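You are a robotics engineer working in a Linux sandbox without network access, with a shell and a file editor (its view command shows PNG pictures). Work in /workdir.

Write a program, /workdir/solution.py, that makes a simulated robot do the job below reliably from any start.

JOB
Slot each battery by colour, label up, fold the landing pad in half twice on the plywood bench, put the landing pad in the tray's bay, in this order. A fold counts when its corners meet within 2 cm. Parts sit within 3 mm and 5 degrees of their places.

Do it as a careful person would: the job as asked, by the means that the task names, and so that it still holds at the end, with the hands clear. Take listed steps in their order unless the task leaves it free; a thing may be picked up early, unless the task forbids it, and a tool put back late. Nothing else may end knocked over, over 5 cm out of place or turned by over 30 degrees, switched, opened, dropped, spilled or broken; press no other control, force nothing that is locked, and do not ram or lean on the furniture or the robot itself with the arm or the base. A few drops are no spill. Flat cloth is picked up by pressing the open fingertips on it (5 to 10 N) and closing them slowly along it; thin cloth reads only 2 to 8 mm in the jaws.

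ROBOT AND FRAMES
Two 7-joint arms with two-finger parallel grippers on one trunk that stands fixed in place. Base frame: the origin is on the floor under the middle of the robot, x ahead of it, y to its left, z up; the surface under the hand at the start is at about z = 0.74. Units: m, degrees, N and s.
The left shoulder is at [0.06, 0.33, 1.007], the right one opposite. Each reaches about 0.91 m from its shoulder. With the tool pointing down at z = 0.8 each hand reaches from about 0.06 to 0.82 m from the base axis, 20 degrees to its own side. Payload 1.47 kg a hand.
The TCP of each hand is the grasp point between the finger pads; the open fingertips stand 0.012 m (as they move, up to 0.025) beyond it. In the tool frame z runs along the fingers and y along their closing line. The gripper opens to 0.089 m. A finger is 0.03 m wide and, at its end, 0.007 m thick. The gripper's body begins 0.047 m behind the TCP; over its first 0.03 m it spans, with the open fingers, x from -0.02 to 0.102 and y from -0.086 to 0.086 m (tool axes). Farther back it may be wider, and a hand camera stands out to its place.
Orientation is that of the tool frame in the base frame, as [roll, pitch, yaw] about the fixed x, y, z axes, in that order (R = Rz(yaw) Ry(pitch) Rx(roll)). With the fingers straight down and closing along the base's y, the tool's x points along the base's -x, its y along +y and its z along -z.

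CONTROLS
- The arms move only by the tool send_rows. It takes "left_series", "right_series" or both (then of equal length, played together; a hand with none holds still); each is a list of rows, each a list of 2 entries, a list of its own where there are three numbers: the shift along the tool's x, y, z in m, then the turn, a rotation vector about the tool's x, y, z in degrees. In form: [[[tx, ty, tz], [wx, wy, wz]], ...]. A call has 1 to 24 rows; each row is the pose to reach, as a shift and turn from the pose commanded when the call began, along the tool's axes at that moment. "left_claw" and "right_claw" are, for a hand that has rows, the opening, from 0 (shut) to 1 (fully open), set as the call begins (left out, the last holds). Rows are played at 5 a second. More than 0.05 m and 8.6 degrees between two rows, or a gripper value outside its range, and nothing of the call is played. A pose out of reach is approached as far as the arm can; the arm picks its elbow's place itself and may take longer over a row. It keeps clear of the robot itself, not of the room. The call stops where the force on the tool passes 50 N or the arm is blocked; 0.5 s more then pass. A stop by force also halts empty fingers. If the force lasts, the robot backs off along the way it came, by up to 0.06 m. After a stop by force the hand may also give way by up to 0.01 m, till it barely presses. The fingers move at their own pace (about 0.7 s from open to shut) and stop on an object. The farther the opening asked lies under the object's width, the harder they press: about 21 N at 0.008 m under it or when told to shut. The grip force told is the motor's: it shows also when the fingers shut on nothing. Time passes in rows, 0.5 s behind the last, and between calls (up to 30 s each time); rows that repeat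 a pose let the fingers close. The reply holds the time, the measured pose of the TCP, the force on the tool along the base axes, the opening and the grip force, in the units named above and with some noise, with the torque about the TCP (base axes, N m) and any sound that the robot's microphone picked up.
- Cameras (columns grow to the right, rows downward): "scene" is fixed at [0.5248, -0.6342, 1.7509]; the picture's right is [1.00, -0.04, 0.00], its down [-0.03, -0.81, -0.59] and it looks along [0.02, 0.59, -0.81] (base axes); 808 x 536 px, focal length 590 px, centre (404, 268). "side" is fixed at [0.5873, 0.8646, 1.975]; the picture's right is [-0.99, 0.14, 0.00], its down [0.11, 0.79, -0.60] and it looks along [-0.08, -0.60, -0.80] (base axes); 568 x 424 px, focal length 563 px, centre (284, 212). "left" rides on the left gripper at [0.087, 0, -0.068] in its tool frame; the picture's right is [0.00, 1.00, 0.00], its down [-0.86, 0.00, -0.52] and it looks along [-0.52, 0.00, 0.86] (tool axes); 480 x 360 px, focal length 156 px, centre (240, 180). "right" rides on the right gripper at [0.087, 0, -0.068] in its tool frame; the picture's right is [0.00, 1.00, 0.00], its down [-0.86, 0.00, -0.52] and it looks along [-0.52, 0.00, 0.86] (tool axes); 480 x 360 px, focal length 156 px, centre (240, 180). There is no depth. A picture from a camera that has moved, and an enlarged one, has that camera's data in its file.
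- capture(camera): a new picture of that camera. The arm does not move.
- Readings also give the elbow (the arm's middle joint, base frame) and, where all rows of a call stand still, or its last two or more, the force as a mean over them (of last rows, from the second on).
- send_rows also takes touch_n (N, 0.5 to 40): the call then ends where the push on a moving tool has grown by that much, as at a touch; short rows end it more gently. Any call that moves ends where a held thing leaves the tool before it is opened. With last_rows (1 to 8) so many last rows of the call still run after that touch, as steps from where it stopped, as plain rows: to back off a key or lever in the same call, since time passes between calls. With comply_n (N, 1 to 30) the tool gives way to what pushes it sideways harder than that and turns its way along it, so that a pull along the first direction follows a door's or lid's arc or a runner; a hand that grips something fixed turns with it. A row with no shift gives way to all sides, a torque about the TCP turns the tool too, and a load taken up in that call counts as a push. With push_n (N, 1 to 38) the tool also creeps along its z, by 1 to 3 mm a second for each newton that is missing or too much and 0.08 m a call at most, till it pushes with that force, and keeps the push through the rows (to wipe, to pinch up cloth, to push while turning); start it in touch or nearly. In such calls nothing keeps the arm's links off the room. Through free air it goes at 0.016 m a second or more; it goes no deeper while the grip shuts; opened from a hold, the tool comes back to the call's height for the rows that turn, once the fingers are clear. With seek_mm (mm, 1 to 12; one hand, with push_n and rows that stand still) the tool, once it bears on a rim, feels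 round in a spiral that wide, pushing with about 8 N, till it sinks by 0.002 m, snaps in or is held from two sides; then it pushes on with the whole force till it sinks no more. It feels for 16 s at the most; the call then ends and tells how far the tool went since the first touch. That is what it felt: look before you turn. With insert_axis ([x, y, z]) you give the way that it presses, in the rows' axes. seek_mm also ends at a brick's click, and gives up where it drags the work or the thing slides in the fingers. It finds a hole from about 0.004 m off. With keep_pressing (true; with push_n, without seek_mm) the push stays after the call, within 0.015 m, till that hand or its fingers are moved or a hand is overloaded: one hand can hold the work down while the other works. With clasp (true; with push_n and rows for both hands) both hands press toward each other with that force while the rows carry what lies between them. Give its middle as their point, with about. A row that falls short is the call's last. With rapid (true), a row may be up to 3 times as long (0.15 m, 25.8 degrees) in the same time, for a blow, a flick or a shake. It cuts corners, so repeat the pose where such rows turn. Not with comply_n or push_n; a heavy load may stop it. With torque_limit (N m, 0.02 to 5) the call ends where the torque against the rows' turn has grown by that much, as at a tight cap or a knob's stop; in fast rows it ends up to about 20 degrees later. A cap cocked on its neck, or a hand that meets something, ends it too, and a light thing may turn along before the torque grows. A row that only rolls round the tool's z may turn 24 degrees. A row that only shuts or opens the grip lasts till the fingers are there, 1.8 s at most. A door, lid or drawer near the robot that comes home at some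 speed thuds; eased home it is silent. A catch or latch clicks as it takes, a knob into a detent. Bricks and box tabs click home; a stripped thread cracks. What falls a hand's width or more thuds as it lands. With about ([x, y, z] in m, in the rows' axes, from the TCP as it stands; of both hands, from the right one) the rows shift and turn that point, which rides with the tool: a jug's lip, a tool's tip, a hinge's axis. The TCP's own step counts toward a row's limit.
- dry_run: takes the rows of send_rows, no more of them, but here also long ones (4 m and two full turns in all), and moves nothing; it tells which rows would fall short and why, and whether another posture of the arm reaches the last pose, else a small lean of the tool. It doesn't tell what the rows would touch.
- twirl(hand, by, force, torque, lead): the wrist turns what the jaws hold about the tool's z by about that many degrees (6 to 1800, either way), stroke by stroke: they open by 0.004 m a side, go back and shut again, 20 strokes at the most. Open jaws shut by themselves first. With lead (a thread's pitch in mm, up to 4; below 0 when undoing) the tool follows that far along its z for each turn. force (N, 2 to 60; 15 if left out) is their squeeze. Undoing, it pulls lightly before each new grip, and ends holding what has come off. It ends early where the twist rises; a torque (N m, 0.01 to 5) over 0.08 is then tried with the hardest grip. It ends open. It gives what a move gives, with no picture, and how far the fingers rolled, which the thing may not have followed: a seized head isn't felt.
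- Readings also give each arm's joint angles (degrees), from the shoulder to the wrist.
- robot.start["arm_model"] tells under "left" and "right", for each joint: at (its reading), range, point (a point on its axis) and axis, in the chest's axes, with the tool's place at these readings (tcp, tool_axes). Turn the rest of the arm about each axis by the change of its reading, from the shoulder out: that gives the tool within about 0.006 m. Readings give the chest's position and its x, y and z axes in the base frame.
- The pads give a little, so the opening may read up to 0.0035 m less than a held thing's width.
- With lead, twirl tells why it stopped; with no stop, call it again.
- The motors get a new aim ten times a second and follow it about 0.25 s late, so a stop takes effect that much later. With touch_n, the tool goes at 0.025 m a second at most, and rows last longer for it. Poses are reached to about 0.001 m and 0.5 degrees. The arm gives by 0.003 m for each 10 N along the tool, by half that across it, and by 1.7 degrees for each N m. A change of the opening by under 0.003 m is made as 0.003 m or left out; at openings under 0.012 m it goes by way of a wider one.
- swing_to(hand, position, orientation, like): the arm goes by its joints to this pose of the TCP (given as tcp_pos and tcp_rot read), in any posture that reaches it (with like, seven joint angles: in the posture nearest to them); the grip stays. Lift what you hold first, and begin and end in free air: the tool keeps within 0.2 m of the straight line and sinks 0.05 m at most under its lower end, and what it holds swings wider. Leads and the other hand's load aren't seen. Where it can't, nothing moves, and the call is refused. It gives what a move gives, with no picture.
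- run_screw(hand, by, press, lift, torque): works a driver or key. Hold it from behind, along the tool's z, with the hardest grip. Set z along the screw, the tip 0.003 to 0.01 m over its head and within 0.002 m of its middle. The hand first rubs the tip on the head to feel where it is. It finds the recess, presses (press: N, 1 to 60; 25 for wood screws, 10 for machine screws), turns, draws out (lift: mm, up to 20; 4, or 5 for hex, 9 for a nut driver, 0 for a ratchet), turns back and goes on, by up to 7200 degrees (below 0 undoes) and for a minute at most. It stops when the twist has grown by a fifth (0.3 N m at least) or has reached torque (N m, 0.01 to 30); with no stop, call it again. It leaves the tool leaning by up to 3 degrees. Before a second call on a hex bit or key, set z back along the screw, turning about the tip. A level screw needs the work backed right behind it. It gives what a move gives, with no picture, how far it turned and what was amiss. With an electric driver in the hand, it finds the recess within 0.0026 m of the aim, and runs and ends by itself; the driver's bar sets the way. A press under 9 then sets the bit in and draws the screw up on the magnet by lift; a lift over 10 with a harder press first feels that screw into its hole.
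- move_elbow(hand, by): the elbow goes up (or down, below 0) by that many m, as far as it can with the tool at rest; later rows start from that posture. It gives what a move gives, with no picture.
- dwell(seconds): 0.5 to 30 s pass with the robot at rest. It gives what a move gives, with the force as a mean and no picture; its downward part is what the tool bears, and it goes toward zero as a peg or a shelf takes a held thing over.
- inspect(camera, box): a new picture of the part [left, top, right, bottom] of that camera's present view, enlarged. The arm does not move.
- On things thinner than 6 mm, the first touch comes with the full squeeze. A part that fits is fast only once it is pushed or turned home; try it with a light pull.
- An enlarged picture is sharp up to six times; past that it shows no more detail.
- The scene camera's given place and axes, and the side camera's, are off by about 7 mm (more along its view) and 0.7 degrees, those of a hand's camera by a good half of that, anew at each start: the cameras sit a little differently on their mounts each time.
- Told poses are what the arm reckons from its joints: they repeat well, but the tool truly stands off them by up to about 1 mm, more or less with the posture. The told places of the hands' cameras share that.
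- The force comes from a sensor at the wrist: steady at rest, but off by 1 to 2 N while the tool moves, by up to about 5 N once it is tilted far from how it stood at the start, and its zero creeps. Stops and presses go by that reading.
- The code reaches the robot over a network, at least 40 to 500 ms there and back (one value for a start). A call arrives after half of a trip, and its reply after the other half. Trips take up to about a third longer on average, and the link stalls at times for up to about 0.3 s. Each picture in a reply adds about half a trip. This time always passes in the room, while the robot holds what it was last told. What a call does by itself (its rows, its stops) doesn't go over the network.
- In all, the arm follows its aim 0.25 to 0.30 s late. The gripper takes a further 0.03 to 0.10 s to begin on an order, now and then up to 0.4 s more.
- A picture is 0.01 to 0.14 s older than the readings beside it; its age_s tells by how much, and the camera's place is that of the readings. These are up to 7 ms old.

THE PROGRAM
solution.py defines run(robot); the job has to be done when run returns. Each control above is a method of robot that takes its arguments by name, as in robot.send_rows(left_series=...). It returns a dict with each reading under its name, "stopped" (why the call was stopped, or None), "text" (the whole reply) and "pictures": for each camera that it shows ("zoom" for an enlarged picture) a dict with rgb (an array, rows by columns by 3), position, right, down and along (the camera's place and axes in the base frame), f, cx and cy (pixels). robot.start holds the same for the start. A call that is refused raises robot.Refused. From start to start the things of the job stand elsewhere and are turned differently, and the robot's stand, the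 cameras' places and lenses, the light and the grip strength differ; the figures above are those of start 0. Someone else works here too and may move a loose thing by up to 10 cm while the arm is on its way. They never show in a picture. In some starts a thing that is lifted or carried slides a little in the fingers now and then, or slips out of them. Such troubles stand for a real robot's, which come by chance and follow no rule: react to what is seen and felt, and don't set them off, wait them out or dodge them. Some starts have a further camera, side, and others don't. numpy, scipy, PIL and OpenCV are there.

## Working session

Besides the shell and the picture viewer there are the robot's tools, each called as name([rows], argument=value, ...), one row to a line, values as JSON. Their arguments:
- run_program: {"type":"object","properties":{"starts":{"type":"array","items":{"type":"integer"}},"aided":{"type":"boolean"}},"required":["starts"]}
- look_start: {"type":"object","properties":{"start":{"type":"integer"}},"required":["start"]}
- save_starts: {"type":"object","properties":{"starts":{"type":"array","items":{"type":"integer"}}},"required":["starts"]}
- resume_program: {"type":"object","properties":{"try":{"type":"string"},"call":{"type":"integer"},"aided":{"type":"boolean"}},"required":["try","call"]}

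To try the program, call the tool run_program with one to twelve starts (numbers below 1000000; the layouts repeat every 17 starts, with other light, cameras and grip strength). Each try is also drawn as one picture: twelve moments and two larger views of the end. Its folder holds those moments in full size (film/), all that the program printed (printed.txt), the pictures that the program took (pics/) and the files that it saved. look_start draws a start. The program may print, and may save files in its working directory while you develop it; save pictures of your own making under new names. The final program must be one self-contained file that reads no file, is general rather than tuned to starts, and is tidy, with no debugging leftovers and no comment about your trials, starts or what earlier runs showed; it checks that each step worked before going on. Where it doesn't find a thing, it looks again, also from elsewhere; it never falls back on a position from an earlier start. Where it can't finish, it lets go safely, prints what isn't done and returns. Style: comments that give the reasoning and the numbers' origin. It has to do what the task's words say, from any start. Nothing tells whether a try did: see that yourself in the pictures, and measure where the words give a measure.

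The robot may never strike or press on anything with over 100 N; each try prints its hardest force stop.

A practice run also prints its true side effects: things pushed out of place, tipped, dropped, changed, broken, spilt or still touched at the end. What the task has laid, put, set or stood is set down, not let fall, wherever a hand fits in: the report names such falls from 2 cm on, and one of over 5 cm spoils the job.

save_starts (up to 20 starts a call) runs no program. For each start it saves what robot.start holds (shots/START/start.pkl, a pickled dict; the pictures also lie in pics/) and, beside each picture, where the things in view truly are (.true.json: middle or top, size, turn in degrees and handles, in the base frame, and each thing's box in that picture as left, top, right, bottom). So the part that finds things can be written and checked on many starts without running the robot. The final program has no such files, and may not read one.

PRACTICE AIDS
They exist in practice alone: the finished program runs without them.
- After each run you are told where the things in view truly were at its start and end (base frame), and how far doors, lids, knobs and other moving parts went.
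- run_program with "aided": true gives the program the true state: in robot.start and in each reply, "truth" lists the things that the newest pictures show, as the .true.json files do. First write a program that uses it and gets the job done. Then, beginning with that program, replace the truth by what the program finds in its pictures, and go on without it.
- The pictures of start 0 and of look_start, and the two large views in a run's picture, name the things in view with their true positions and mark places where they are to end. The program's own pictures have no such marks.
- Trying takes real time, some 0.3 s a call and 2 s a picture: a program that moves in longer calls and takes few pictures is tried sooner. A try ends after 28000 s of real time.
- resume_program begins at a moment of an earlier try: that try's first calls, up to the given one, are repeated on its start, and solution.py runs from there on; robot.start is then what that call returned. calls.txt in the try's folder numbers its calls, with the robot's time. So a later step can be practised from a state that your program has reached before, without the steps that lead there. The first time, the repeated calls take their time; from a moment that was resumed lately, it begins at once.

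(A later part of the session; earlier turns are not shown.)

```bash
cd /workdir; cat src/e_pad.py
```

```text
# ---------------------------------------------------------------- the landing pad

Outline = namedtuple("Outline", "points middle size turn area")

PAD = 0.33
PINCH = 0.04            # opening for a pinch; wider ones bunch the cloth and jam in the jaws
ONE_PLY = 0.0008        # empty jaws read 0, and about 2 mm for each ply
ON_CLOTH = BENCH + 0.11  # a hand at this height is well clear of the lying pad
# Places of the left camera, 0.38 m over the bench, from which to see the pad's near edge.
PAD_SURVEY = [(0.68, 0.2), (0.6, 0.3), (0.7, 0.38), (0.68, 0.02), (0.5, 0.15)]
# The hanging pad is drawn away from the robot as it touches down (x, z of the hands), so that
# its hem trails flat and isn't folded under; then the hands come back over the lying part.
HANG = (-0.03, 1.12)
TOUCH_DOWN = [(-0.02, 1.088), (0.08, 1.055), (0.15, 1.005)]
DRAPE = [(0.29, 0.855), (0.24, 0.875), (0.2, 0.87)]
SKEW = -30


def unit(heading):
    return np.array([np.cos(np.radians(heading)), np.sin(np.radians(heading))])


def frame(turn):
    """Rows: the directions ahead and to the left, turned by some degrees."""
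    return np.array([unit(turn), unit(turn + 90)])


def turn_of(left, right):
    """By how much the line between two points is turned from the base's y axis."""
    return np.degrees(np.arctan2(*(left - right)[::-1])) - 90


def outline_in(view, floor=BENCH):
    """The largest orange patch, laid on a floor; None if there is none."""
    rgb, points = view.plan(np.array([0, 0, floor + 0.001, 0, 0]), (0.17, 1.0), (-0.8, 0.7), 0.0015)
    # The chroma of plywood is about (0.2, -0.35), of the dark floor (0.5, -0.8), of the pad
    # (0.9, -1.2), which glare can pale.
    c, red = chroma(rgb), rgb[..., 0]
    orange = (c[..., 0] > np.interp(red, (90, 140), (0.72, 0.52))) & (c[..., 1] < -0.55) & (red > 75)
    white = (c[..., 1] > -0.16) & (rgb[..., 2] > 135)
    # No white print is over 45 mm from orange; growing the mask bridges its blurred border.
    mask = np.uint8(orange | white & (cv2.dilate(np.uint8(orange), np.ones((61, 61))) > 0))
    parts = cv2.connectedComponents(cv2.dilate(mask, np.ones((7, 7))))[1] * mask
    counts = np.bincount(parts.ravel(), minlength=2)[1:]
    if counts.max() < 200:
        return None
    points = points[parts == 1 + counts.argmax()][:, :2]
    hull = cv2.convexHull(points.astype(np.float32))
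    middle, _, angle = cv2.minAreaRect(hull)
    turn = wrapped(angle, 90)
    return Outline(points, np.array(middle), np.ptp(points @ frame(turn).T, axis=0), turn,
                   cv2.contourArea(hull))


def corner(outline, heading):
    return outline.points[np.argmax(outline.points @ unit(heading))]


def corner_near(arms, hand, expected, heading, floor=BENCH):
    """A corner of the pad, in an enlarged picture; None if it isn't about where expected."""
    outline = outline_in(arms.look(hand, np.r_[expected, floor], 0.05), floor)
    if outline is not None:
        near = outline.points[np.abs(outline.points - expected).max(axis=1) < 0.045]
        if len(near):
            seen = corner(outline._replace(points=near), heading)
            if np.linalg.norm(seen - expected) < 0.025:
                return seen
    return None


def has_shape(outline, size):
    """A full rectangle of this size. Corners 2 cm apart would widen it by 1 cm or more."""
    return (np.abs(np.sort(outline.size) - np.sort(size)).max() < 0.025
            and outline.area > 0.85 * np.prod(outline.size))


def look_down(arms, hand, near, yaw, floor=BENCH):
    """The folded pad's outline, seen from straight above; searched for if it isn't near."""
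    for spot in [near] + [np.subtract(place, (0.08, 0)) for place in PAD_SURVEY]:
        for _ in range(3):
            # The camera sees 40 degrees toward the fingers but only 18 the other way.
            place = np.r_[np.minimum(spot - 0.06 * unit(yaw), (0.76, 1)), BENCH + 0.33]
            arms.travel(hand, within_reach(hand, camera_at(place, yaw)), ON_CLOTH,
                        opening=FULL_OPENING)
            outline = outline_in(arms.look(hand), floor)
            if outline is None:
                break
            if np.linalg.norm(outline.middle - spot) < 0.04:
                return outline
            spot = outline.middle
    raise Unfinished("I can't find the landing pad")


def press(arms, poses, width, force, rows=3):
    """Set the opening while the fingertips keep pressing on the cloth, at the poses' places."""
    paths = {}
    for hand, pose in poses.items():
        rise = tips_at(width) - tips_at(arms.width(hand))
        paths[hand] = [at_height(pose, arms.aims[hand][2] + rise)] * rows
    arms.play(paths, dict.fromkeys(poses, width), push_n=force)
    for hand in poses:
        arms.aims[hand][2] = arms.pose(hand)[2]


def tips_at(opening):
    """The fingers swing on links, so their tips go farther from the TCP as they close."""
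    return np.interp(opening, (0.03, 0.06, FULL_OPENING), (TIP, 0.021, 0.013))


def pinch(arms, poses, opening, sweep=(0.0, 0.0), floor=BENCH, wad=0.0065):
    """Press the open fingertips on the cloth with 7 N and close them slowly.

    Meanwhile the hands shift by sweep: half the opening keeps one finger where it is. There is no
    step between 14 mm and shut, because the jaws reach narrow openings by way of wider ones.
    """
    arms.go({hand: [at_height(pose, floor + tips_at(opening) + 0.005)]
             for hand, pose in poses.items()}, step=0.02, openings=dict.fromkeys(poses, opening))
    for width in np.r_[np.linspace(opening, 0.014, 1 + int(np.ceil((opening - 0.014) / 0.012))), 0]:
        shift = np.r_[np.multiply(sweep, 1 - width / opening), np.zeros(4)]
        ends = {hand: pose + shift for hand, pose in poses.items()}
        press(arms, ends, width, 7, rows=3 if width in (opening, 0) else 1)
    ease_jams(arms, ends, wad)


def ease_jams(arms, poses, wad):
    """Jaws that stop on a wad hold only the plies in it. Eased and shut again, they flatten it."""
    for _ in range(3):
        jammed = {hand: pose for hand, pose in poses.items() if arms.width(hand) > wad}
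        if jammed:
            press(arms, jammed, 0.014, 3, rows=2)
            press(arms, jammed, 0, 3)


def pat(arms, hand, xy, yaw, floor=BENCH):
    """Press the cloth flat at one place. Its plies rub, so it mostly stays down."""
    pose = leaned(hand, hand_pose(xy, floor + TIP, yaw))
    arms.travel(hand, at_height(pose, pose[2] + 0.035), pose[2] + 0.06, opening=0)
    arms.move(hand, pose, step=0.006, touch_n=3)
    arms.move(hand, at_height(pose, pose[2] + 0.06), step=0.02)


def leaned(hand, pose):
    """The pose, leaned about the fingertips just as far as the arm needs to reach it."""
    heading = np.degrees(np.arctan2(*(pose[:2] - SHOULDER[hand])[::-1]))
    for lean in range(0, 50, 2):
        result = pose + np.r_[np.zeros(4), leaning(lean, heading)]
        result[:3] += attitude(pose).apply([0, 0, TIP]) - attitude(result).apply([0, 0, TIP])
        if overreach(hand, result) < 0:
            break
    return result


def abreast(left, right, z):
    """Both hands over two points, jaws closing across the line between them, cameras leftward."""
    turn = turn_of(left, right)
    return {"left": hand_pose(left, z, 270 + turn), "right": hand_pose(right, z, turn - 90)}


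def follow(arms, stations, step=0.025, **options):
    return arms.go({hand: [poses[hand] for poses in stations] for hand in SIDE}, step, **options)


def grips_at(corners, ahead, inward, z):
    """Both hands' poses, ahead of two corners (one distance for each hand) and inward of them."""
    x, y = frame(turn_of(*corners))
    return abreast(corners[0] + ahead[0] * x - inward * y, corners[1] + ahead[1] * x + inward * y, z)


def near_corners(arms):
    """The left and the right end of the spread pad's edge toward the robot."""
    for place in PAD_SURVEY:
        arms.travel("left", camera_at(np.r_[place, BENCH + 0.38], 180), 1.0, opening=FULL_OPENING)
        outline = outline_in(arms.look("left"))
        if outline is not None:
            corners = corner(outline, 135), corner(outline, -135)
            if abs(np.linalg.norm(np.subtract(*corners)) - PAD) < 0.025:
                return corners
    raise Unfinished("I can't make out the landing pad's corners")


def slide(arms, hand, *path, opening=0.08, floor=BENCH):
    """Press the fingertips on the pad with 5 N and move it like a card, along (xy, yaw) stops."""
    poses = [leaned(hand, hand_pose(xy, floor + tips_at(opening) + 0.005, yaw)) for xy, yaw in path]
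    arms.travel(hand, at_height(poses[0], poses[0][2] + 0.035), ON_CLOTH, opening=opening)
    arms.move(hand, poses[0], step=0.01)
    press(arms, {hand: poses[0]}, opening, 5)
    sunk = poses[0][2] - arms.aims[hand][2]
    arms.move(hand, *[at_height(pose, pose[2] - sunk) for pose in poses[1:]], step=0.015, push_n=5)
    arms.aims[hand][2] = arms.pose(hand)[2]
    arms.move(hand, at_height(arms.aims[hand], ON_CLOTH), step=0.02)


def holding(arms, hands):
    return min(arms.width(hand) for hand in hands) > ONE_PLY


def release(arms, hands, opening=0.035):
    """Let go of cloth that lies just under the fingertips, and lift the hands off it."""
    arms.play({hand: [arms.aims[hand]] * 3 for hand in hands}, dict.fromkeys(hands, opening))
    arms.go({hand: [at_height(arms.aims[hand], ON_CLOTH)] for hand in hands}, step=0.02)


def take_near_corners(arms):
    """Pinch both near corners and lift them a little. Returns how far apart the hands are."""
    for _ in range(6):
        corners = near_corners(arms)
        turn = turn_of(*corners)
        if overreach("right", hand_pose(corners[1], BENCH + TIP, 0)) > -0.02:
            # Drawn by a corner along its diagonal, the pad stays flat.
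            slide(arms, "left", *[(corners[1] + way * unit(turn - 135), 180) for way in (-0.03, 0.07)],
                  opening=0)
            continue
        follow(arms, [grips_at(corners, (0, 0), 0, z) for z in (0.9, 0.83)], 0.04,
               openings=dict.fromkeys(SIDE, PINCH))
        corners = [corner_near(arms, hand, expected, turn + 135 * SIDE[hand])
                   for hand, expected in zip(SIDE, corners)]
        if not any(seen is None for seen in corners):
            # The outer finger stands on the bench and scoops the edge up; the fingers' sides
            # are flush with the pad's sides.
            poses = grips_at(corners, (0.015, 0.015), IN1, 0.8)
            follow(arms, [poses])
            pinch(arms, poses, PINCH)
            follow(arms, [poses], 0.02)
            if holding(arms, SIDE):
                return np.linalg.norm(poses["left"][:2] - poses["right"][:2])
            follow(arms, [grips_at(corners, (0.015, 0.015), IN1, BENCH + 0.03)], 0.01)
            release(arms, SIDE)
        arms.park("right")
    raise Unfinished("I can't pick up the landing pad")


def drape(arms, hem, span):
    """Hang the held pad up and lay its lower half on the bench. Returns the two lying corners."""
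    x, y = frame(SKEW)

    def station(ahead, z):
        poses = abreast(hem + ahead * x + span / 2 * y, hem + ahead * x - span / 2 * y, z)
        return {hand: leaned(hand, pose) for hand, pose in poses.items()}

    for _ in range(4):
        follow(arms, [station(*HANG)], 0.03)
        arms.robot.dwell(seconds=1)
        follow(arms, [station(*place) for place in TOUCH_DOWN], DSTEP)
        follow(arms, [station(*place) for place in DRAPE], 0.02)
        outlines = [outline_in(arms.look(hand)) for hand in SIDE]
        if None in outlines or not holding(arms, SIDE):
            raise Unfinished("the landing pad slipped")
        # The held part is in the air and seems wider than it is; 150 degrees picks the lying corner.
        corners = np.array([corner(outline, SKEW + 150 * side)
                            for outline, side in zip(outlines, SIDE.values())])
        note(arms, "draped", corners)
        # A tuck shortens the hem or pulls one end of it ahead.
        if abs(np.linalg.norm(corners[0] - corners[1]) - PAD) < 0.008 and abs(turn_of(*corners) - SKEW) < 5:
            break
        follow(arms, [station(0.12, 1.0)])
    return corners


def bench_edge(arms):
    """The x of the bench's near edge, before the middle of the robot."""
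    arms.travel("right", camera_at(np.array([0.3, -0.02, BENCH + 0.3]), -90), HOVER)
    view = arms.look("right", np.array([0.27, -0.07, BENCH]), (0.11, 0.04))
    rgb, points = view.plan(np.array([0, 0, BENCH, 0, 0]), (0.17, 0.37), (-0.1, -0.04), 0.001)
    arms.park("right")
    # Floor and stand are less than half as bright as plywood.
    profile = np.nanmedian(rgb[..., 1], axis=1)
    return points[np.flatnonzero(profile < 0.65 * np.nanmedian(profile[-40:])).max(initial=0), 0, 0]


def fold_toward_robot(arms, edge):
    """The first fold. Returns the outline of the strip that it makes.

    The pad is hung up by its near corners, which also lets a turned-over corner fall open, draped
    on the bench, and the held corners are laid on the other two.
    """
    span = take_near_corners(arms)
    corners = drape(arms, np.array([edge + 0.02, -0.01]) + PAD / 2 * unit(SKEW + 90), span)
    inward = (np.linalg.norm(corners[0] - corners[1]) - span) / 2 + LAND1[2]
    # The pinched hem stands up in the jaws, and falls out ahead of them as they open.
    ahead, aim = np.array(LAND1[:2]), corners + LAND1[3] * unit(SKEW + 90)
    follow(arms, [grips_at(aim, ahead + 0.03, inward, 0.82), grips_at(aim, ahead, inward, 0.79)])
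    follow(arms, [grips_at(aim, ahead, inward, BENCH + TIP + 0.017)], 0.006)
    release(arms, SIDE)
    arms.park("right")
    if PAT1:
        for tip, side in zip(corners, (1, -1)):
            pat(arms, "left", tip + 0.016 * unit(SKEW - 45 * side), 90 + SKEW)
    return look_down(arms, "left", corners.mean(axis=0) + PAD / 4 * unit(SKEW), 180)


class Hold(namedtuple("Hold", "hand root heading roll", defaults=[-90])):
    """Cloth held by its faces: it leaves the fingertips at root and runs on toward heading.

    The hand's yaw is heading + roll. A roll of 90 or -270 has the other finger underneath.
    """

    def pose(self, back, height, slant, width=0.004):
        """The hand leaning toward the heading, its lower finger's tip behind and above the root."""
        pose = hand_pose(self.root - back * unit(self.heading), BENCH + height,
                         self.heading + self.roll, leaning(slant, self.heading))
        pose[:3] -= attitude(pose).apply([0, unit(self.roll)[1] * width / 2, tips_at(width)])
        return leaned(self.hand, pose)


def shows_cloth(arms, hand, xy):
    """Whether there is cloth on the bench within a centimetre of a point."""
    outline = outline_in(arms.look(hand, np.r_[xy, BENCH], 0.05))
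    return outline is not None and np.linalg.norm(outline.points - xy, axis=1).min() < 0.006


def take_corners(arms, hand, pad, heading, goal, new_heading):
    """Slide the pad till its stacked corners jut over the bench's edge; take them by their faces.

    The pad lies toward heading from them, and is turned to new_heading; goal is on the edge.
    Returns the hold, how deep the corners lie in the jaws, and the pad's outline as it lay.
    """
    side, aim = SIDE[hand], goal - JUT * unit(new_heading)
    for _ in range(6):
        heading += wrapped(pad.turn + 45 - heading, 90)
        tip = corner(pad, heading + 180)
        hold = Hold(hand, tip + (goal[0] - tip[0]) / unit(heading)[0] * unit(heading), heading)
        if np.linalg.norm(tip - aim) < 0.015:
            arms.travel(hand, hold.pose(0.04, 0.03, 28, W2), ON_CLOTH, opening=W2)
            seen = corner_near(arms, hand, tip, heading + 180, BENCH - 0.003)
            tip = tip if seen is None else seen
            jut = (goal[0] - tip[0]) / unit(heading)[0]
            hold = hold._replace(root=tip + jut * unit(heading))
            note(arms, "jut", jut)
            if abs(jut - JUT) < 0.005:
                if scoop_up(arms, hold, jut):
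                    return hold, jut, pad
                lay_down(arms, hold, 35)
                pad = look_down(arms, hand, pad.middle, 90 * side - 90)
                continue
        stops = [(tip, heading), (aim + 0.03 * unit(new_heading), new_heading), (aim, new_heading)]
        if np.linalg.norm(tip - aim) < 0.06:
            del stops[1]
        # The fingertips press 5 and 13 cm from the corners, the nearer one 3 cm from the edge.
        slide(arms, hand, *[(xy + 0.09 * unit(way), way + 90 * side) for xy, way in stops])
        near = aim + (pad.middle - tip) @ frame(new_heading - heading)
        pad, heading = look_down(arms, hand, near, 90 * side - 90), new_heading
    raise Unfinished("I can't take hold of the landing pad's corners")


def scoop_up(arms, hold, jut):
    """Bring the lower finger up under the jutting corners and shut the jaws. True if all came."""
    hand = hold.hand
    # The lowest corner may jut out less than the rest, so the fingertip rises right by the edge.
    gap = 0.005 + 0.015 * abs(np.tan(np.radians(hold.heading)))
    arms.move(hand, hold.pose(jut + 0.01, 0.004, 28, W2), hold.pose(jut - 0.006, -0.024, 28, W2),
              step=0.01)
    arms.move(hand, hold.pose(gap + 0.001, -0.018, 35, W2), hold.pose(gap, -0.002, 40, W2),
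              hold.pose(gap - 0.001, 0.006, 45, W2), hold.pose(0, 0.005, 45, W2), step=0.005)
    for width in (0.04, 0.02, 0):
        arms.play({hand: [hold.pose(0, 0.005, 45, width)] * 2}, {hand: width})
    arms.move(hand, hold.pose(-0.03, 0.045, 35), step=0.015)
    return holding(arms, [hand]) and not shows_cloth(arms, hand, hold.root - 0.008 * unit(hold.heading))


def lay_down(arms, hold, slant, height=0.017):
    """Open the jaws just over the place, and draw the lower finger out from under the cloth."""
    hand = hold.hand
    arms.move(hand, hold.pose(0, height, slant), step=0.006)
    arms.play({hand: [hold.pose(0, height, slant, width) for width in (0.012, 0.022, 0.022)]},
              {hand: 0.022})
    arms.move(hand, hold.pose(0.03, height + 0.04, slant, 0.022),
              hold.pose(0.03, 0.1, slant, 0.022), step=0.01)


def fold_to_left(arms, strip, edge):
    """The second fold: the strip's right end is laid on its left end. Returns the pad's outline."""
    hold, depth, strip = take_corners(arms, "left", strip, SKEW + 45, np.array([edge, -0.025]),
                                      SKEW + 45)
    arms.move("left", hold.pose(0, 0.007, 45), step=0.015)
    turn = hold.heading - 45
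    x, y = frame(turn)
    tip, target = hold.root - depth * unit(hold.heading), corner(strip, turn + 135)
    spine_end = corner(strip, turn - 45)
    arms.travel("right", hand_pose(spine_end - 0.015 * x + 0.015 * y, 0.83, turn - 180), ON_CLOTH,
                opening=PINCH)
    seen = corner_near(arms, "right", spine_end, turn - 45)
    spine_end = spine_end if seen is None else seen
    grip = hand_pose(spine_end - 0.016 * x + 0.015 * y, 0.8, turn - 180)
    arms.move("right", grip)
    pinch(arms, {"right": grip}, PINCH, PINCH / 2 * y)
    first = dict(arms.aims)

    def landing():
        root = target + (depth + LAND2[0]) * unit(turn - 45) + LAND2[1] * x + LAND2[2] * y
        return Hold("left", root, turn - 45, 90)

    def station(part, rise):
        last = {"left": landing().pose(0, 0.033, SLANT),
                "right": hand_pose(target + (grip[:2] - tip) @ x * x - LAND3 * y,
                                   BENCH + TIP + 0.035, turn - 180)}
        return {hand: first[hand] + part * (last[hand] - first[hand]) + (0, 0, rise, 0, 0, 0)
                for hand in SIDE}

    follow(arms, [station(0.05, 0.03), station(0.25, 0.075), station(0.5, 0.085),
                  station(0.75, 0.06)], 0.02)
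    seen = corner_near(arms, "left", target, turn + 135)
    target = target if seen is None else seen
    follow(arms, [station(1, 0)], 0.02)
    follow(arms, [{"left": landing().pose(0, 0.017, SLANT), "right": station(1, -0.013)["right"]}],
           0.006)
    release(arms, ["right"])
    lay_down(arms, landing(), SLANT)
    arms.park("right")
    if PAT2:
        pat(arms, "left", target + 0.02 * unit(turn - 45), turn + 45)
    pad = look_down(arms, "left", target + PAD / 4 * (x - y), 180)
    arms.park("left")
    return pad


def lay_in_bay(arms, tray, pad, edge):
    """Carry the folded pad by its four corners, and draw it into the bay so that it trails flat."""
    hold, depth, _ = take_corners(arms, "right", pad, SKEW - 45, np.array([edge, 0.0]), 0)
    hanging = PAD / np.sqrt(2) - depth
    heading = tray.pose[3] + BAYHEAD
    middle = point_on(tray.pose, BAY_X + BAY_AIM[0], BAY_AIM[1])[:2]
    end = Hold("right", middle - (PAD / np.sqrt(8) - depth - 0.003) * unit(heading), heading)
    floor = BAY_FLOOR - BENCH
    # High enough to clear the slotted packs, whose tops are 49 mm over the bench, by 25 mm.
    high = 0.049 + 0.025 + hanging
    arms.move("right", hold.pose(-0.12, 0.17, 15), hold.pose(-0.18, high, 0), step=0.02)
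    arms.move("right", end.pose(-TOUCH, high, 0), step=0.03)
    arms.move("right", end.pose(-TOUCH, floor + hanging + 0.02, 0),
              end.pose(0.08 - TOUCH, floor + hanging - 0.02, 0), end.pose(-0.07, floor + 0.08, SL3),
              end.pose(-0.035, floor + 0.025, SL3), end.pose(0, floor + 0.017, SL3), step=0.015)
    lay_down(arms, end, SL3, floor + 0.017)
    pad = look_down(arms, "right", middle, -180, BAY_FLOOR)
    if PAT3:
        pat(arms, "right", corner(pad, heading + 180) + 0.02 * unit(heading), heading - 90, BAY_FLOOR)
        pad = look_down(arms, "right", middle, -180, BAY_FLOOR)
    return pad


def lies_in_bay(tray, outline):
    x, y = ((outline.points - tray.pose[:2]) @ frame(tray.pose[3]).T).T
    return np.abs(x - BAY_X).max() < BAY[0] / 2 and np.abs(y).max() < BAY[1] / 2


IN1, JUT, SLANT, W2 = 0.015, 0.02, 35, 0.065
DSTEP = 0.012
LAND1, LAND2, LAND3 = (0.032, 0.016, -0.003, -0.002), (0.005, 0.004, -0.004), 0.04
BAYHEAD, TOUCH, SL3, BAY_AIM = -45, 0.275, 20, (-0.01, 0.0)
BAY_X, BAY = 0.208, (0.264, 0.302)
PAT1, PAT2, PAT3 = 1, 1, 1
def note(arms, tag, *a): pass
```

```bash
cd /workdir; cat src/b_vision.py src/c_arms.py
```

```text
# ---------------------------------------------------------------- pictures

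def axes_of(pose):
    """Rows x, y, z of a flat thing whose pose is (x, y, z, yaw, pitch)."""
    return Rotation.from_euler("ZY", pose[3:5], degrees=True).as_matrix().T


def point_on(pose, x, y=0.0, z=0.0):
    return pose[:3] + np.array([x, y, z]) @ axes_of(pose)


def wrapped(angle, period=360.0):
    return (angle + period / 2) % period - period / 2


class View:
    """A picture with its camera, corrected by the mount's error (shift, rotation vector)."""

    def __init__(self, picture, mount, gains):
        self.rgb = picture["rgb"].astype(np.float32) * np.float32(gains)
        self.f = picture["f"]
        self.centre = np.array([picture["cx"], picture["cy"]]) - 0.5
        self.told_place = np.array(picture["position"])
        self.told_axes = np.array([picture[name] for name in ("right", "down", "along")])
        self.remount(mount)

    def remount(self, mount):
        self.mount = mount
        self.place = self.told_place + mount[:3] @ self.told_axes
        self.axes = Rotation.from_rotvec(-mount[3:], degrees=True).as_matrix() @ self.told_axes
        return self

    def project(self, points):
        d = (points - self.place) @ self.axes.T
        return self.centre + self.f * d[..., :2] / np.maximum(d[..., 2:], 1e-3)

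    def on_plane(self, pixels, origin, normal):
        rays = (pixels - self.centre) / self.f @ self.axes[:2] + self.axes[2]
        return self.place + rays * ((origin - self.place) @ normal / (rays @ normal))[..., None]

    def sample(self, points):
        """Colours at a 2-D array of points; NaN outside the picture."""
        uv = self.project(points).astype(np.float32)
        return cv2.remap(self.rgb, uv[..., 0], uv[..., 1], cv2.INTER_LINEAR,
                         borderValue=(np.nan,) * 3)

    def plan(self, pose, xs, ys, cell):
        """The colours and the points of a grid laid in the plane of a pose."""
        x, y = (np.arange(lo + cell / 2, hi, cell) for lo, hi in (xs, ys))
        axes = axes_of(pose)
        points = pose[:3] + x[:, None, None] * axes[0] + y[None, :, None] * axes[1]
        return self.sample(points), points

    def colour(self, pose, xs, ys):
        rgb = self.plan(pose, xs, ys, 0.001)[0].reshape(-1, 3)
        rgb = rgb[np.isfinite(rgb[:, 0])]
        return np.median(rgb, axis=0) if len(rgb) else np.ones(3)


def chroma(rgb):
    """Colour apart from brightness: (0, 0) for grey."""
    r, g, b = np.moveaxis(np.log(np.maximum(rgb, 4.0)), -1, 0)
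    return np.stack([r - g, b - g], axis=-1)


def paint(rgb):
    """High on white, pink, green and blue, even in shadow; low on black and on yellow print."""
    r, g, b = np.moveaxis(rgb, -1, 0)
    return b + 2 * np.abs(r - 1.2 * g + 0.2 * b) + np.maximum(b - g, 0)


def wood_gains(view):
    """Channel gains that give the bench, the commonest bright thing in view, plywood's colour."""
    rgb = view.plan(np.array([0, 0, BENCH, 0, 0]), (0.3, 0.95), (-0.7, 0.5), 0.005)[0]
    rgb = rgb[np.isfinite(rgb[..., 0])]
    rgb = rgb[rgb[:, 1] > 0.75 * np.percentile(rgb[:, 1], 75)]
    return np.array([190.0, 155.0, 110.0]) / np.median(rgb, axis=0)


def slopes(image, faint):
    """Gradients scaled to unit length, so that glare and shadow don't matter, unless faint."""
    image = cv2.GaussianBlur(image, (0, 0), 0.6)
    g = np.nan_to_num(np.dstack(np.gradient(image)))
    return (g / np.sqrt((g ** 2).sum(axis=2, keepdims=True) + faint ** 2)).astype(np.float32)


class Mark:
    """A flat pattern of known size: rectangles on a plain ground, each (x0, x1, y0, y1, shade).

    All of them make the template by which it is found; the sides of the first few, which are
    sharp, then give its pose to a fraction of a millimetre.
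    """

    def __init__(self, ground, rectangles, sharp):
        self.ground, self.rectangles = ground, rectangles
        self.darker = ground[4] > rectangles[0][4]
        points, normals = [], []
        for x0, x1, y0, y1, _ in rectangles[:sharp]:
            for t in np.linspace(0.15, 0.85, 4):
                x, y = x0 + t * (x1 - x0), y0 + t * (y1 - y0)
                points += [(x0, y, 0), (x1, y, 0), (x, y0, 0), (x, y1, 0)]
                normals += [(-1, 0, 0), (1, 0, 0), (0, -1, 0), (0, 1, 0)]
        self.points, self.normals = np.array(points), np.array(normals, float)

    def template(self, cell):
        x0, x1, y0, y1, shade = self.ground
        x, y = (np.arange(lo + cell / 2, hi, cell) for lo, hi in ((x0, x1), (y0, y1)))
        image = np.full((len(x), len(y)), shade, np.float32)
        for a, b, c, d, tone in self.rectangles:
            cover = np.outer(*(np.clip(np.minimum(t - lo, hi - t) / cell + 0.5, 0, 1)
                               for t, lo, hi in ((x, a, b), (y, c, d))))
            image += cover * (tone - image)
        g = np.dstack(np.gradient(image))
        return (g / np.linalg.norm(g, axis=2).sum()).astype(np.float32)

    def search(self, view, middle, radius, heights, yaws, cell=0.001, least=0.58):
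        """Level poses, best first, at which the picture's slopes agree with the template's."""
        template, (x0, x1, y0, y1, _) = self.template(cell), self.ground
        found = []
        for z, yaw in product(heights, yaws):
            pose = np.r_[middle[:2], z, yaw, 0.0]
            rgb, points = view.plan(pose, (x0 - radius, x1 + radius),
                                    (y0 - radius, y1 + radius), cell)
            # The strongest channel is high for every paint, blue too, and low for black.
            score = cv2.matchTemplate(slopes(rgb.max(axis=2), 4.0), template, cv2.TM_CCORR)
            peaks = (score > least) & (score == cv2.dilate(score, np.ones((9, 9))))
            corner = np.array([x0 + cell / 2, y0 + cell / 2, 0]) @ axes_of(pose)
            found += [(score[i, j], np.r_[points[i, j] - corner, yaw, 0.0])
                      for i, j in np.argwhere(peaks)]
        return [pose for _, pose in sorted(found, key=lambda hit: -hit[0])]

    def edges(self, view, pose, reach, cone=90):
        """Pixels of the steepest step within reach of each edge point, and which are real.

        Only points within cone degrees of straight below the camera count.
        """
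        axes = axes_of(pose)
        points, normals = pose[:3] + self.points @ axes, self.normals @ axes
        across = np.linspace(-1.3, 1.3, 53) * reach
        lines = points[:, None] + across[None, :, None] * normals[:, None]
        along = np.cross(normals, axes[2])[:, None]
        profile = paint(np.mean([view.sample(lines + t * along)
                                 for t in np.linspace(-0.002, 0.002, 7)], axis=0))
        rays = view.place - points
        steep = rays[:, 2] > np.cos(np.radians(cone)) * np.linalg.norm(rays, axis=1)
        inside = np.isfinite(profile).all(axis=1) & steep
        profile = np.nan_to_num(profile) * (1 if self.darker else -1)
        slope = gaussian_filter1d(profile, 2.0, axis=1, order=1)
        row, best = np.arange(len(points)), slope[:, 6:-6].argmax(axis=1) + 6
        a, b, c = (slope[row, best + k] for k in (-1, 0, 1))
        between = np.clip(0.5 * (a - c) / np.minimum(a - 2 * b + c, -1e-6), -1, 1)
        shift = across[best] + between * (across[1] - across[0])
        step = profile[row, best + 6] - profile[row, best - 6]
        return view.project(points + shift[:, None] * normals), inside & (step > 8)

    def solve(self, sightings, pose, free):
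        """Least squares over the free ones of the pose's 5 and the mount's 6 numbers.

        Returns the pose, the mount, and how many edge points fit to 0.5 mm.
        """
        unit = np.r_[[0.004] * 3, 4.0, 4.0, [0.004] * 3, [0.4] * 3]
        first = np.r_[pose, sightings[0][0].mount]

        def state(step):
            x = first.copy()
            x[free] += step * unit[free]
            return x

        def misfit(step):
            x = state(step)
            axes, errors = axes_of(x), []
            for view, pixels, real in sightings:
                seen = (view.remount(x[5:]).on_plane(pixels, x[:3], axes[2]) - x[:3]) @ axes.T
                errors.append(((seen - self.points) * self.normals).sum(axis=1)[real])
            # The mount's error is about one unit in each number, which serves as its prior.
            return np.r_[np.concatenate(errors) / 0.00025, x[5:] / unit[5:], 0.1 * step]

        step = np.zeros(len(free))
        for loss in ("soft_l1", "cauchy"):
            step = least_squares(misfit, step, loss=loss).x
        x = state(step)
        return x[:5], x[5:], int((np.abs(misfit(step)[:-6 - len(free)]) < 2).sum())

    def fit(self, view, pose, free=(0, 1, 3), reaches=(0.0025, 0.002, 0.0015), cone=90):
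        """The refined pose, the number of edge points that bear it out, and those points."""
        for reach in reaches:
            sighting = (view, *self.edges(view, pose, reach, cone))
            pose, _, support = self.solve([sighting], pose, list(free))
        return pose, support, sighting


# Four bright strips on black foam; a black label with a line of yellow print on a bright pack.
STRIPS = Mark((-0.013, 0.06, -0.148, 0.148, 0.0),
              [(-0.0081, 0.0081, y - 0.0291, y + 0.0291, 1.0) for y in SLOT_Y], sharp=4)
YELLOW_PRINT = (-0.0166, 0.0166, -0.009, -0.0023)
LABEL = Mark((-0.035, 0.024, -0.0165, 0.0165, 1.0),
             [(-0.01923, 0.01923, -0.01382, 0.01382, 0.0), YELLOW_PRINT + (0.8,),
              (-0.0166, 0.0035, 0.004, 0.008, 0.4)], sharp=1)

Pack = namedtuple("Pack", "label slot")


def middle_of(label):
    """The middle of a pack's top, from its label's pose."""
    return point_on(label, -LABEL_OFFSET)


def slot_for(rgb, strip_chromas):
    """The strip that has this colour. Glare pales a colour but keeps its hue."""
    c = chroma(rgb)
    errors = [np.linalg.norm(c - s * np.clip(c @ s / (s @ s + 1e-9), 0.3, 1.6))
              for s in strip_chromas]
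    return int(np.argmin(errors))


def packs_in(view, middle, radius, strip_chromas, floors=(BENCH,)):
    """The packs that lie label up on one of the floors, within radius of a point."""
    packs = []
    for label in LABEL.search(view, middle, radius, np.add(floors, PACK[2]), range(0, 360, 8)):
        if any(np.linalg.norm(label[:2] - pack.label[:2]) < 0.03 for pack in packs):
            continue
        ink, black = (view.plan(label, YELLOW_PRINT[:2], ys, 0.001)[0].mean(axis=(0, 1))
                      for ys in (YELLOW_PRINT[2:], (0.0, 0.012)))
        body = view.colour(label, (-0.032, -0.022), (-0.012, 0.012))
        ink_yellow, black_yellow = (rgb[:2].min() - rgb[2] for rgb in (ink, black))
        if ink_yellow > black_yellow + 20 and black_yellow < 15 and black.max() < 0.8 * body.max():
            packs.append(Pack(label, slot_for(body, strip_chromas)))
    return packs


# ---------------------------------------------------------------- arms

def hand_pose(xy, z, yaw, tilt=(0.0, 0.0)):
    """A hand's pose: TCP, yaw from tool-down, and a tilt (rotation vector about base x, y).

    Yaw is not wrapped. It runs from 0 to 330 for the left wrist and from 0 to -330 for the
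    right one, so that a straight line between two poses never meets the wrist's stop.
    """
    return np.r_[xy[:2], z, yaw, tilt]


def attitude(pose):
    return (Rotation.from_rotvec([pose[4], pose[5], 0], degrees=True)
            * Rotation.from_euler("z", pose[3], degrees=True) * TOOL_DOWN)


def pose_from(position, rotation, near_yaw):
    z = rotation.apply([0, 0, 1])
    tilt = np.array([z[1], -z[0], 0]) * np.arccos(np.clip(-z[2], -1, 1)) / (np.hypot(*z[:2]) + 1e-9)
    yaw = (Rotation.from_rotvec(-tilt) * rotation * TOOL_DOWN.inv()).as_rotvec(degrees=True)[2]
    return np.r_[position, near_yaw + wrapped(yaw - near_yaw), np.degrees(tilt[:2])]


def at_height(pose, z):
    return np.r_[pose[:2], z, pose[3:]]


def camera_at(place, yaw):
    """The upright hand pose that puts the hand's camera at a place."""
    tcp = place - attitude(hand_pose((0, 0), 0, yaw)).apply(CAMERA_ON_TOOL)
    return hand_pose(tcp, tcp[2], yaw)


def leaning(degrees, heading):
    """The tilt that points the fingers toward a heading and takes the wrist the other way."""
    return degrees * np.array([np.sin(np.radians(heading)), -np.cos(np.radians(heading))])


def overreach(hand, pose):
    """By how much the wrist would be too far from the shoulder; below 0 where it isn't."""
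    wrist = pose[:3] - attitude(pose).apply([0, 0, WRIST])
    return np.linalg.norm(wrist - np.r_[SHOULDER[hand], 1.007]) - REACH


def within_reach(hand, pose):
    """The pose, drawn toward the shoulder as far as need be."""
    pose = pose.copy()
    while overreach(hand, pose) > 0:
        pose[:2] += 0.01 * (SHOULDER[hand] - pose[:2])
    return pose


class Arms:
    """The robot's controls in terms of poses in the base frame, and its cameras as views."""

    def __init__(self, robot):
        self.robot, self.reply = robot, robot.start
        self.mounts = {camera: np.zeros(6) for camera in ("left", "right", "scene")}
        self.gains = {}
        self.aims = {hand: self.pose(hand) for hand in SIDE}

    def pose(self, hand):
        joints = self.reply[hand + "_joint angles"]
        rotation = Rotation.from_euler("xyz", self.reply[hand + "_tcp_rot"], degrees=True)
        # With the elbow up, joints 1, 3 and 7 are about upright and add up to the yaw.
        rough_yaw = SIDE[hand] * (180 + joints[6] - joints[0] - joints[2])
        return pose_from(np.array(self.reply[hand + "_tcp_pos"]), rotation, rough_yaw)

    def width(self, hand):
        return self.reply[hand + "_grip_width"]

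    def swing(self, hand, pose):
        """Go through free air into the elbow-up posture, in which the joints have most room."""
        x, y = pose[:2] - SHOULDER[hand]
        inward = -SIDE[hand] * np.degrees(np.arctan2(y, x))
        like = [inward, 0, 0, 110, 0, 70, SIDE[hand] * pose[3] - 180 + inward]
        self.reply = self.robot.swing_to(
            hand=hand, position=pose[:3].tolist(), like=[float(q) for q in like],
            orientation=attitude(pose).as_euler("xyz", degrees=True).tolist())
        self.aims[hand] = self.pose(hand)

    def play(self, poses, openings=None, **options):
        """One call: a row for each pose of each hand. Returns why it stopped early, or None."""
        for hand, series in poses.items():
            now = self.aims[hand]
            back = attitude(now).inv()
            options[hand + "_series"] = [
                [back.apply(pose[:3] - now[:3]).tolist(),
                 (back * attitude(pose)).as_rotvec(degrees=True).tolist()] for pose in series]
        for hand, opening in (openings or {}).items():
            options[hand + "_claw"] = float(np.clip(opening / FULL_OPENING, 0, 1))
        self.reply = self.robot.send_rows(**options)
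        stopped = self.reply["stopped"]
        for hand, series in poses.items():
            # Rows count from the commanded pose, round which the measured one jitters by a
            # millimetre. So keep the last row as the aim, unless the hand didn't get there.
            error = self.pose(hand) - series[-1]
            astray = np.linalg.norm(error[:3]) > 0.006 or np.linalg.norm(error[3:]) > 3
            self.aims[hand] = series[-1] + error * (1.0 if stopped or astray else 0.15)
        return stopped

    def go(self, paths, step=0.04, openings=None, **options):
        """Follow each hand's waypoints, in step with one another, by step (m) a row at most."""
        stops = np.array([[self.aims[hand], *path] for hand, path in paths.items()])
        rows = []
        for k in range(stops.shape[1] - 1):
            leg = stops[:, k + 1] - stops[:, k]
            count = 1 + int(max(np.linalg.norm(leg[:, :3], axis=1).max() / step,
                                np.linalg.norm(leg[:, 3:], axis=1).max() / 7.0))
            rows += [stops[:, k] + leg * (i + 1) / count for i in range(count)]
        for first in range(0, len(rows), 24):
            series = np.array(rows[first:first + 24]).swapaxes(0, 1)
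            stopped = self.play(dict(zip(paths, series)), openings, **options)
            if stopped:
                return stopped
        return None

    def move(self, hand, *path, opening=None, **options):
        openings = None if opening is None else {hand: opening}
        return self.go({hand: path}, openings=openings, **options)

    def set_opening(self, hand, opening):
        self.play({hand: [self.aims[hand]]}, {hand: opening})

    def travel(self, hand, pose, height, **options):
        """Up to a clear height, across, and down to the pose."""
        now = self.aims[hand]
        path = [at_height(now, height)] if now[2] < height - 0.005 else []
        if pose[2] < height - 0.005:
            path.append(at_height(pose, height))
        return self.move(hand, *path, pose, **options)

    def park(self, hand):
        """To the near side of the bench, clear of the other hand and of the work."""
        self.travel(hand, hand_pose((0.36, 0.45 * SIDE[hand]), 1.0, 90 * SIDE[hand]), 0.88)

    def look(self, camera, around=None, radius=0.0):
        """A new view: the whole picture, or enlarged on a level square around a point."""
        picture = self.robot.capture(camera=camera)["pictures"][camera]
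        if camera not in self.gains:
            self.gains[camera] = wood_gains(View(picture, self.mounts[camera], np.ones(3)))
        view = View(picture, self.mounts[camera], self.gains[camera])
        if around is None:
            return view
        square = np.array([[-1, -1, 0], [-1, 1, 0], [1, -1, 0], [1, 1, 0]]) * np.r_[radius * np.ones(2), 0]
        pixels, size = view.project(around[:3] + square), np.array(view.rgb.shape[1::-1])
        half = size / 2 * np.clip((np.ptp(pixels, axis=0) / size).max(), 1 / 6, 1)
        middle = np.clip((pixels.min(axis=0) + pixels.max(axis=0)) / 2, half, size - half)
        box = [int(v) for v in np.r_[middle - half, middle + half]]
        picture = self.robot.inspect(camera=camera, box=box)["pictures"]["zoom"]
        return View(picture, self.mounts[camera], self.gains[camera])


def calibrate(arms, hand, mark, pose, stations, span):
    """Find the error of a hand camera's mount, by seeing one mark from several sides.

    As told, the camera is several millimetres off, and a pocket leaves only one to spare.
    Returns the mark's pose, or None if the views don't agree: the mark may have been moved.
    """
    views, sightings = [], []
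    for station in stations:
        arms.move(hand, within_reach(hand, station))
        views.append(arms.look(hand, pose, span))
        hits = mark.search(views[-1], pose, 0.025, pose[2] + np.linspace(-0.014, 0.014, 5),
                           pose[3] + np.array([-4, 0, 4]), least=0.5)
        if not hits:
            return None
        sightings.append(mark.fit(views[-1], hits[0], (0, 1, 2, 3), (0.003, 0.002, 0.0015))[2])
    free = [0, 1, 3, 5, 6, 7, 8, 9, 10]
    pose, mount, _ = mark.solve(sightings, pose, free)
    sightings = [(view.remount(mount), *mark.edges(view, pose, 0.002)) for view in views]
    pose, mount, support = mark.solve(sightings, pose, free)
    if support < 0.6 * len(views) * len(mark.points):
        return None
    arms.mounts[hand] = mount
    return pose
```

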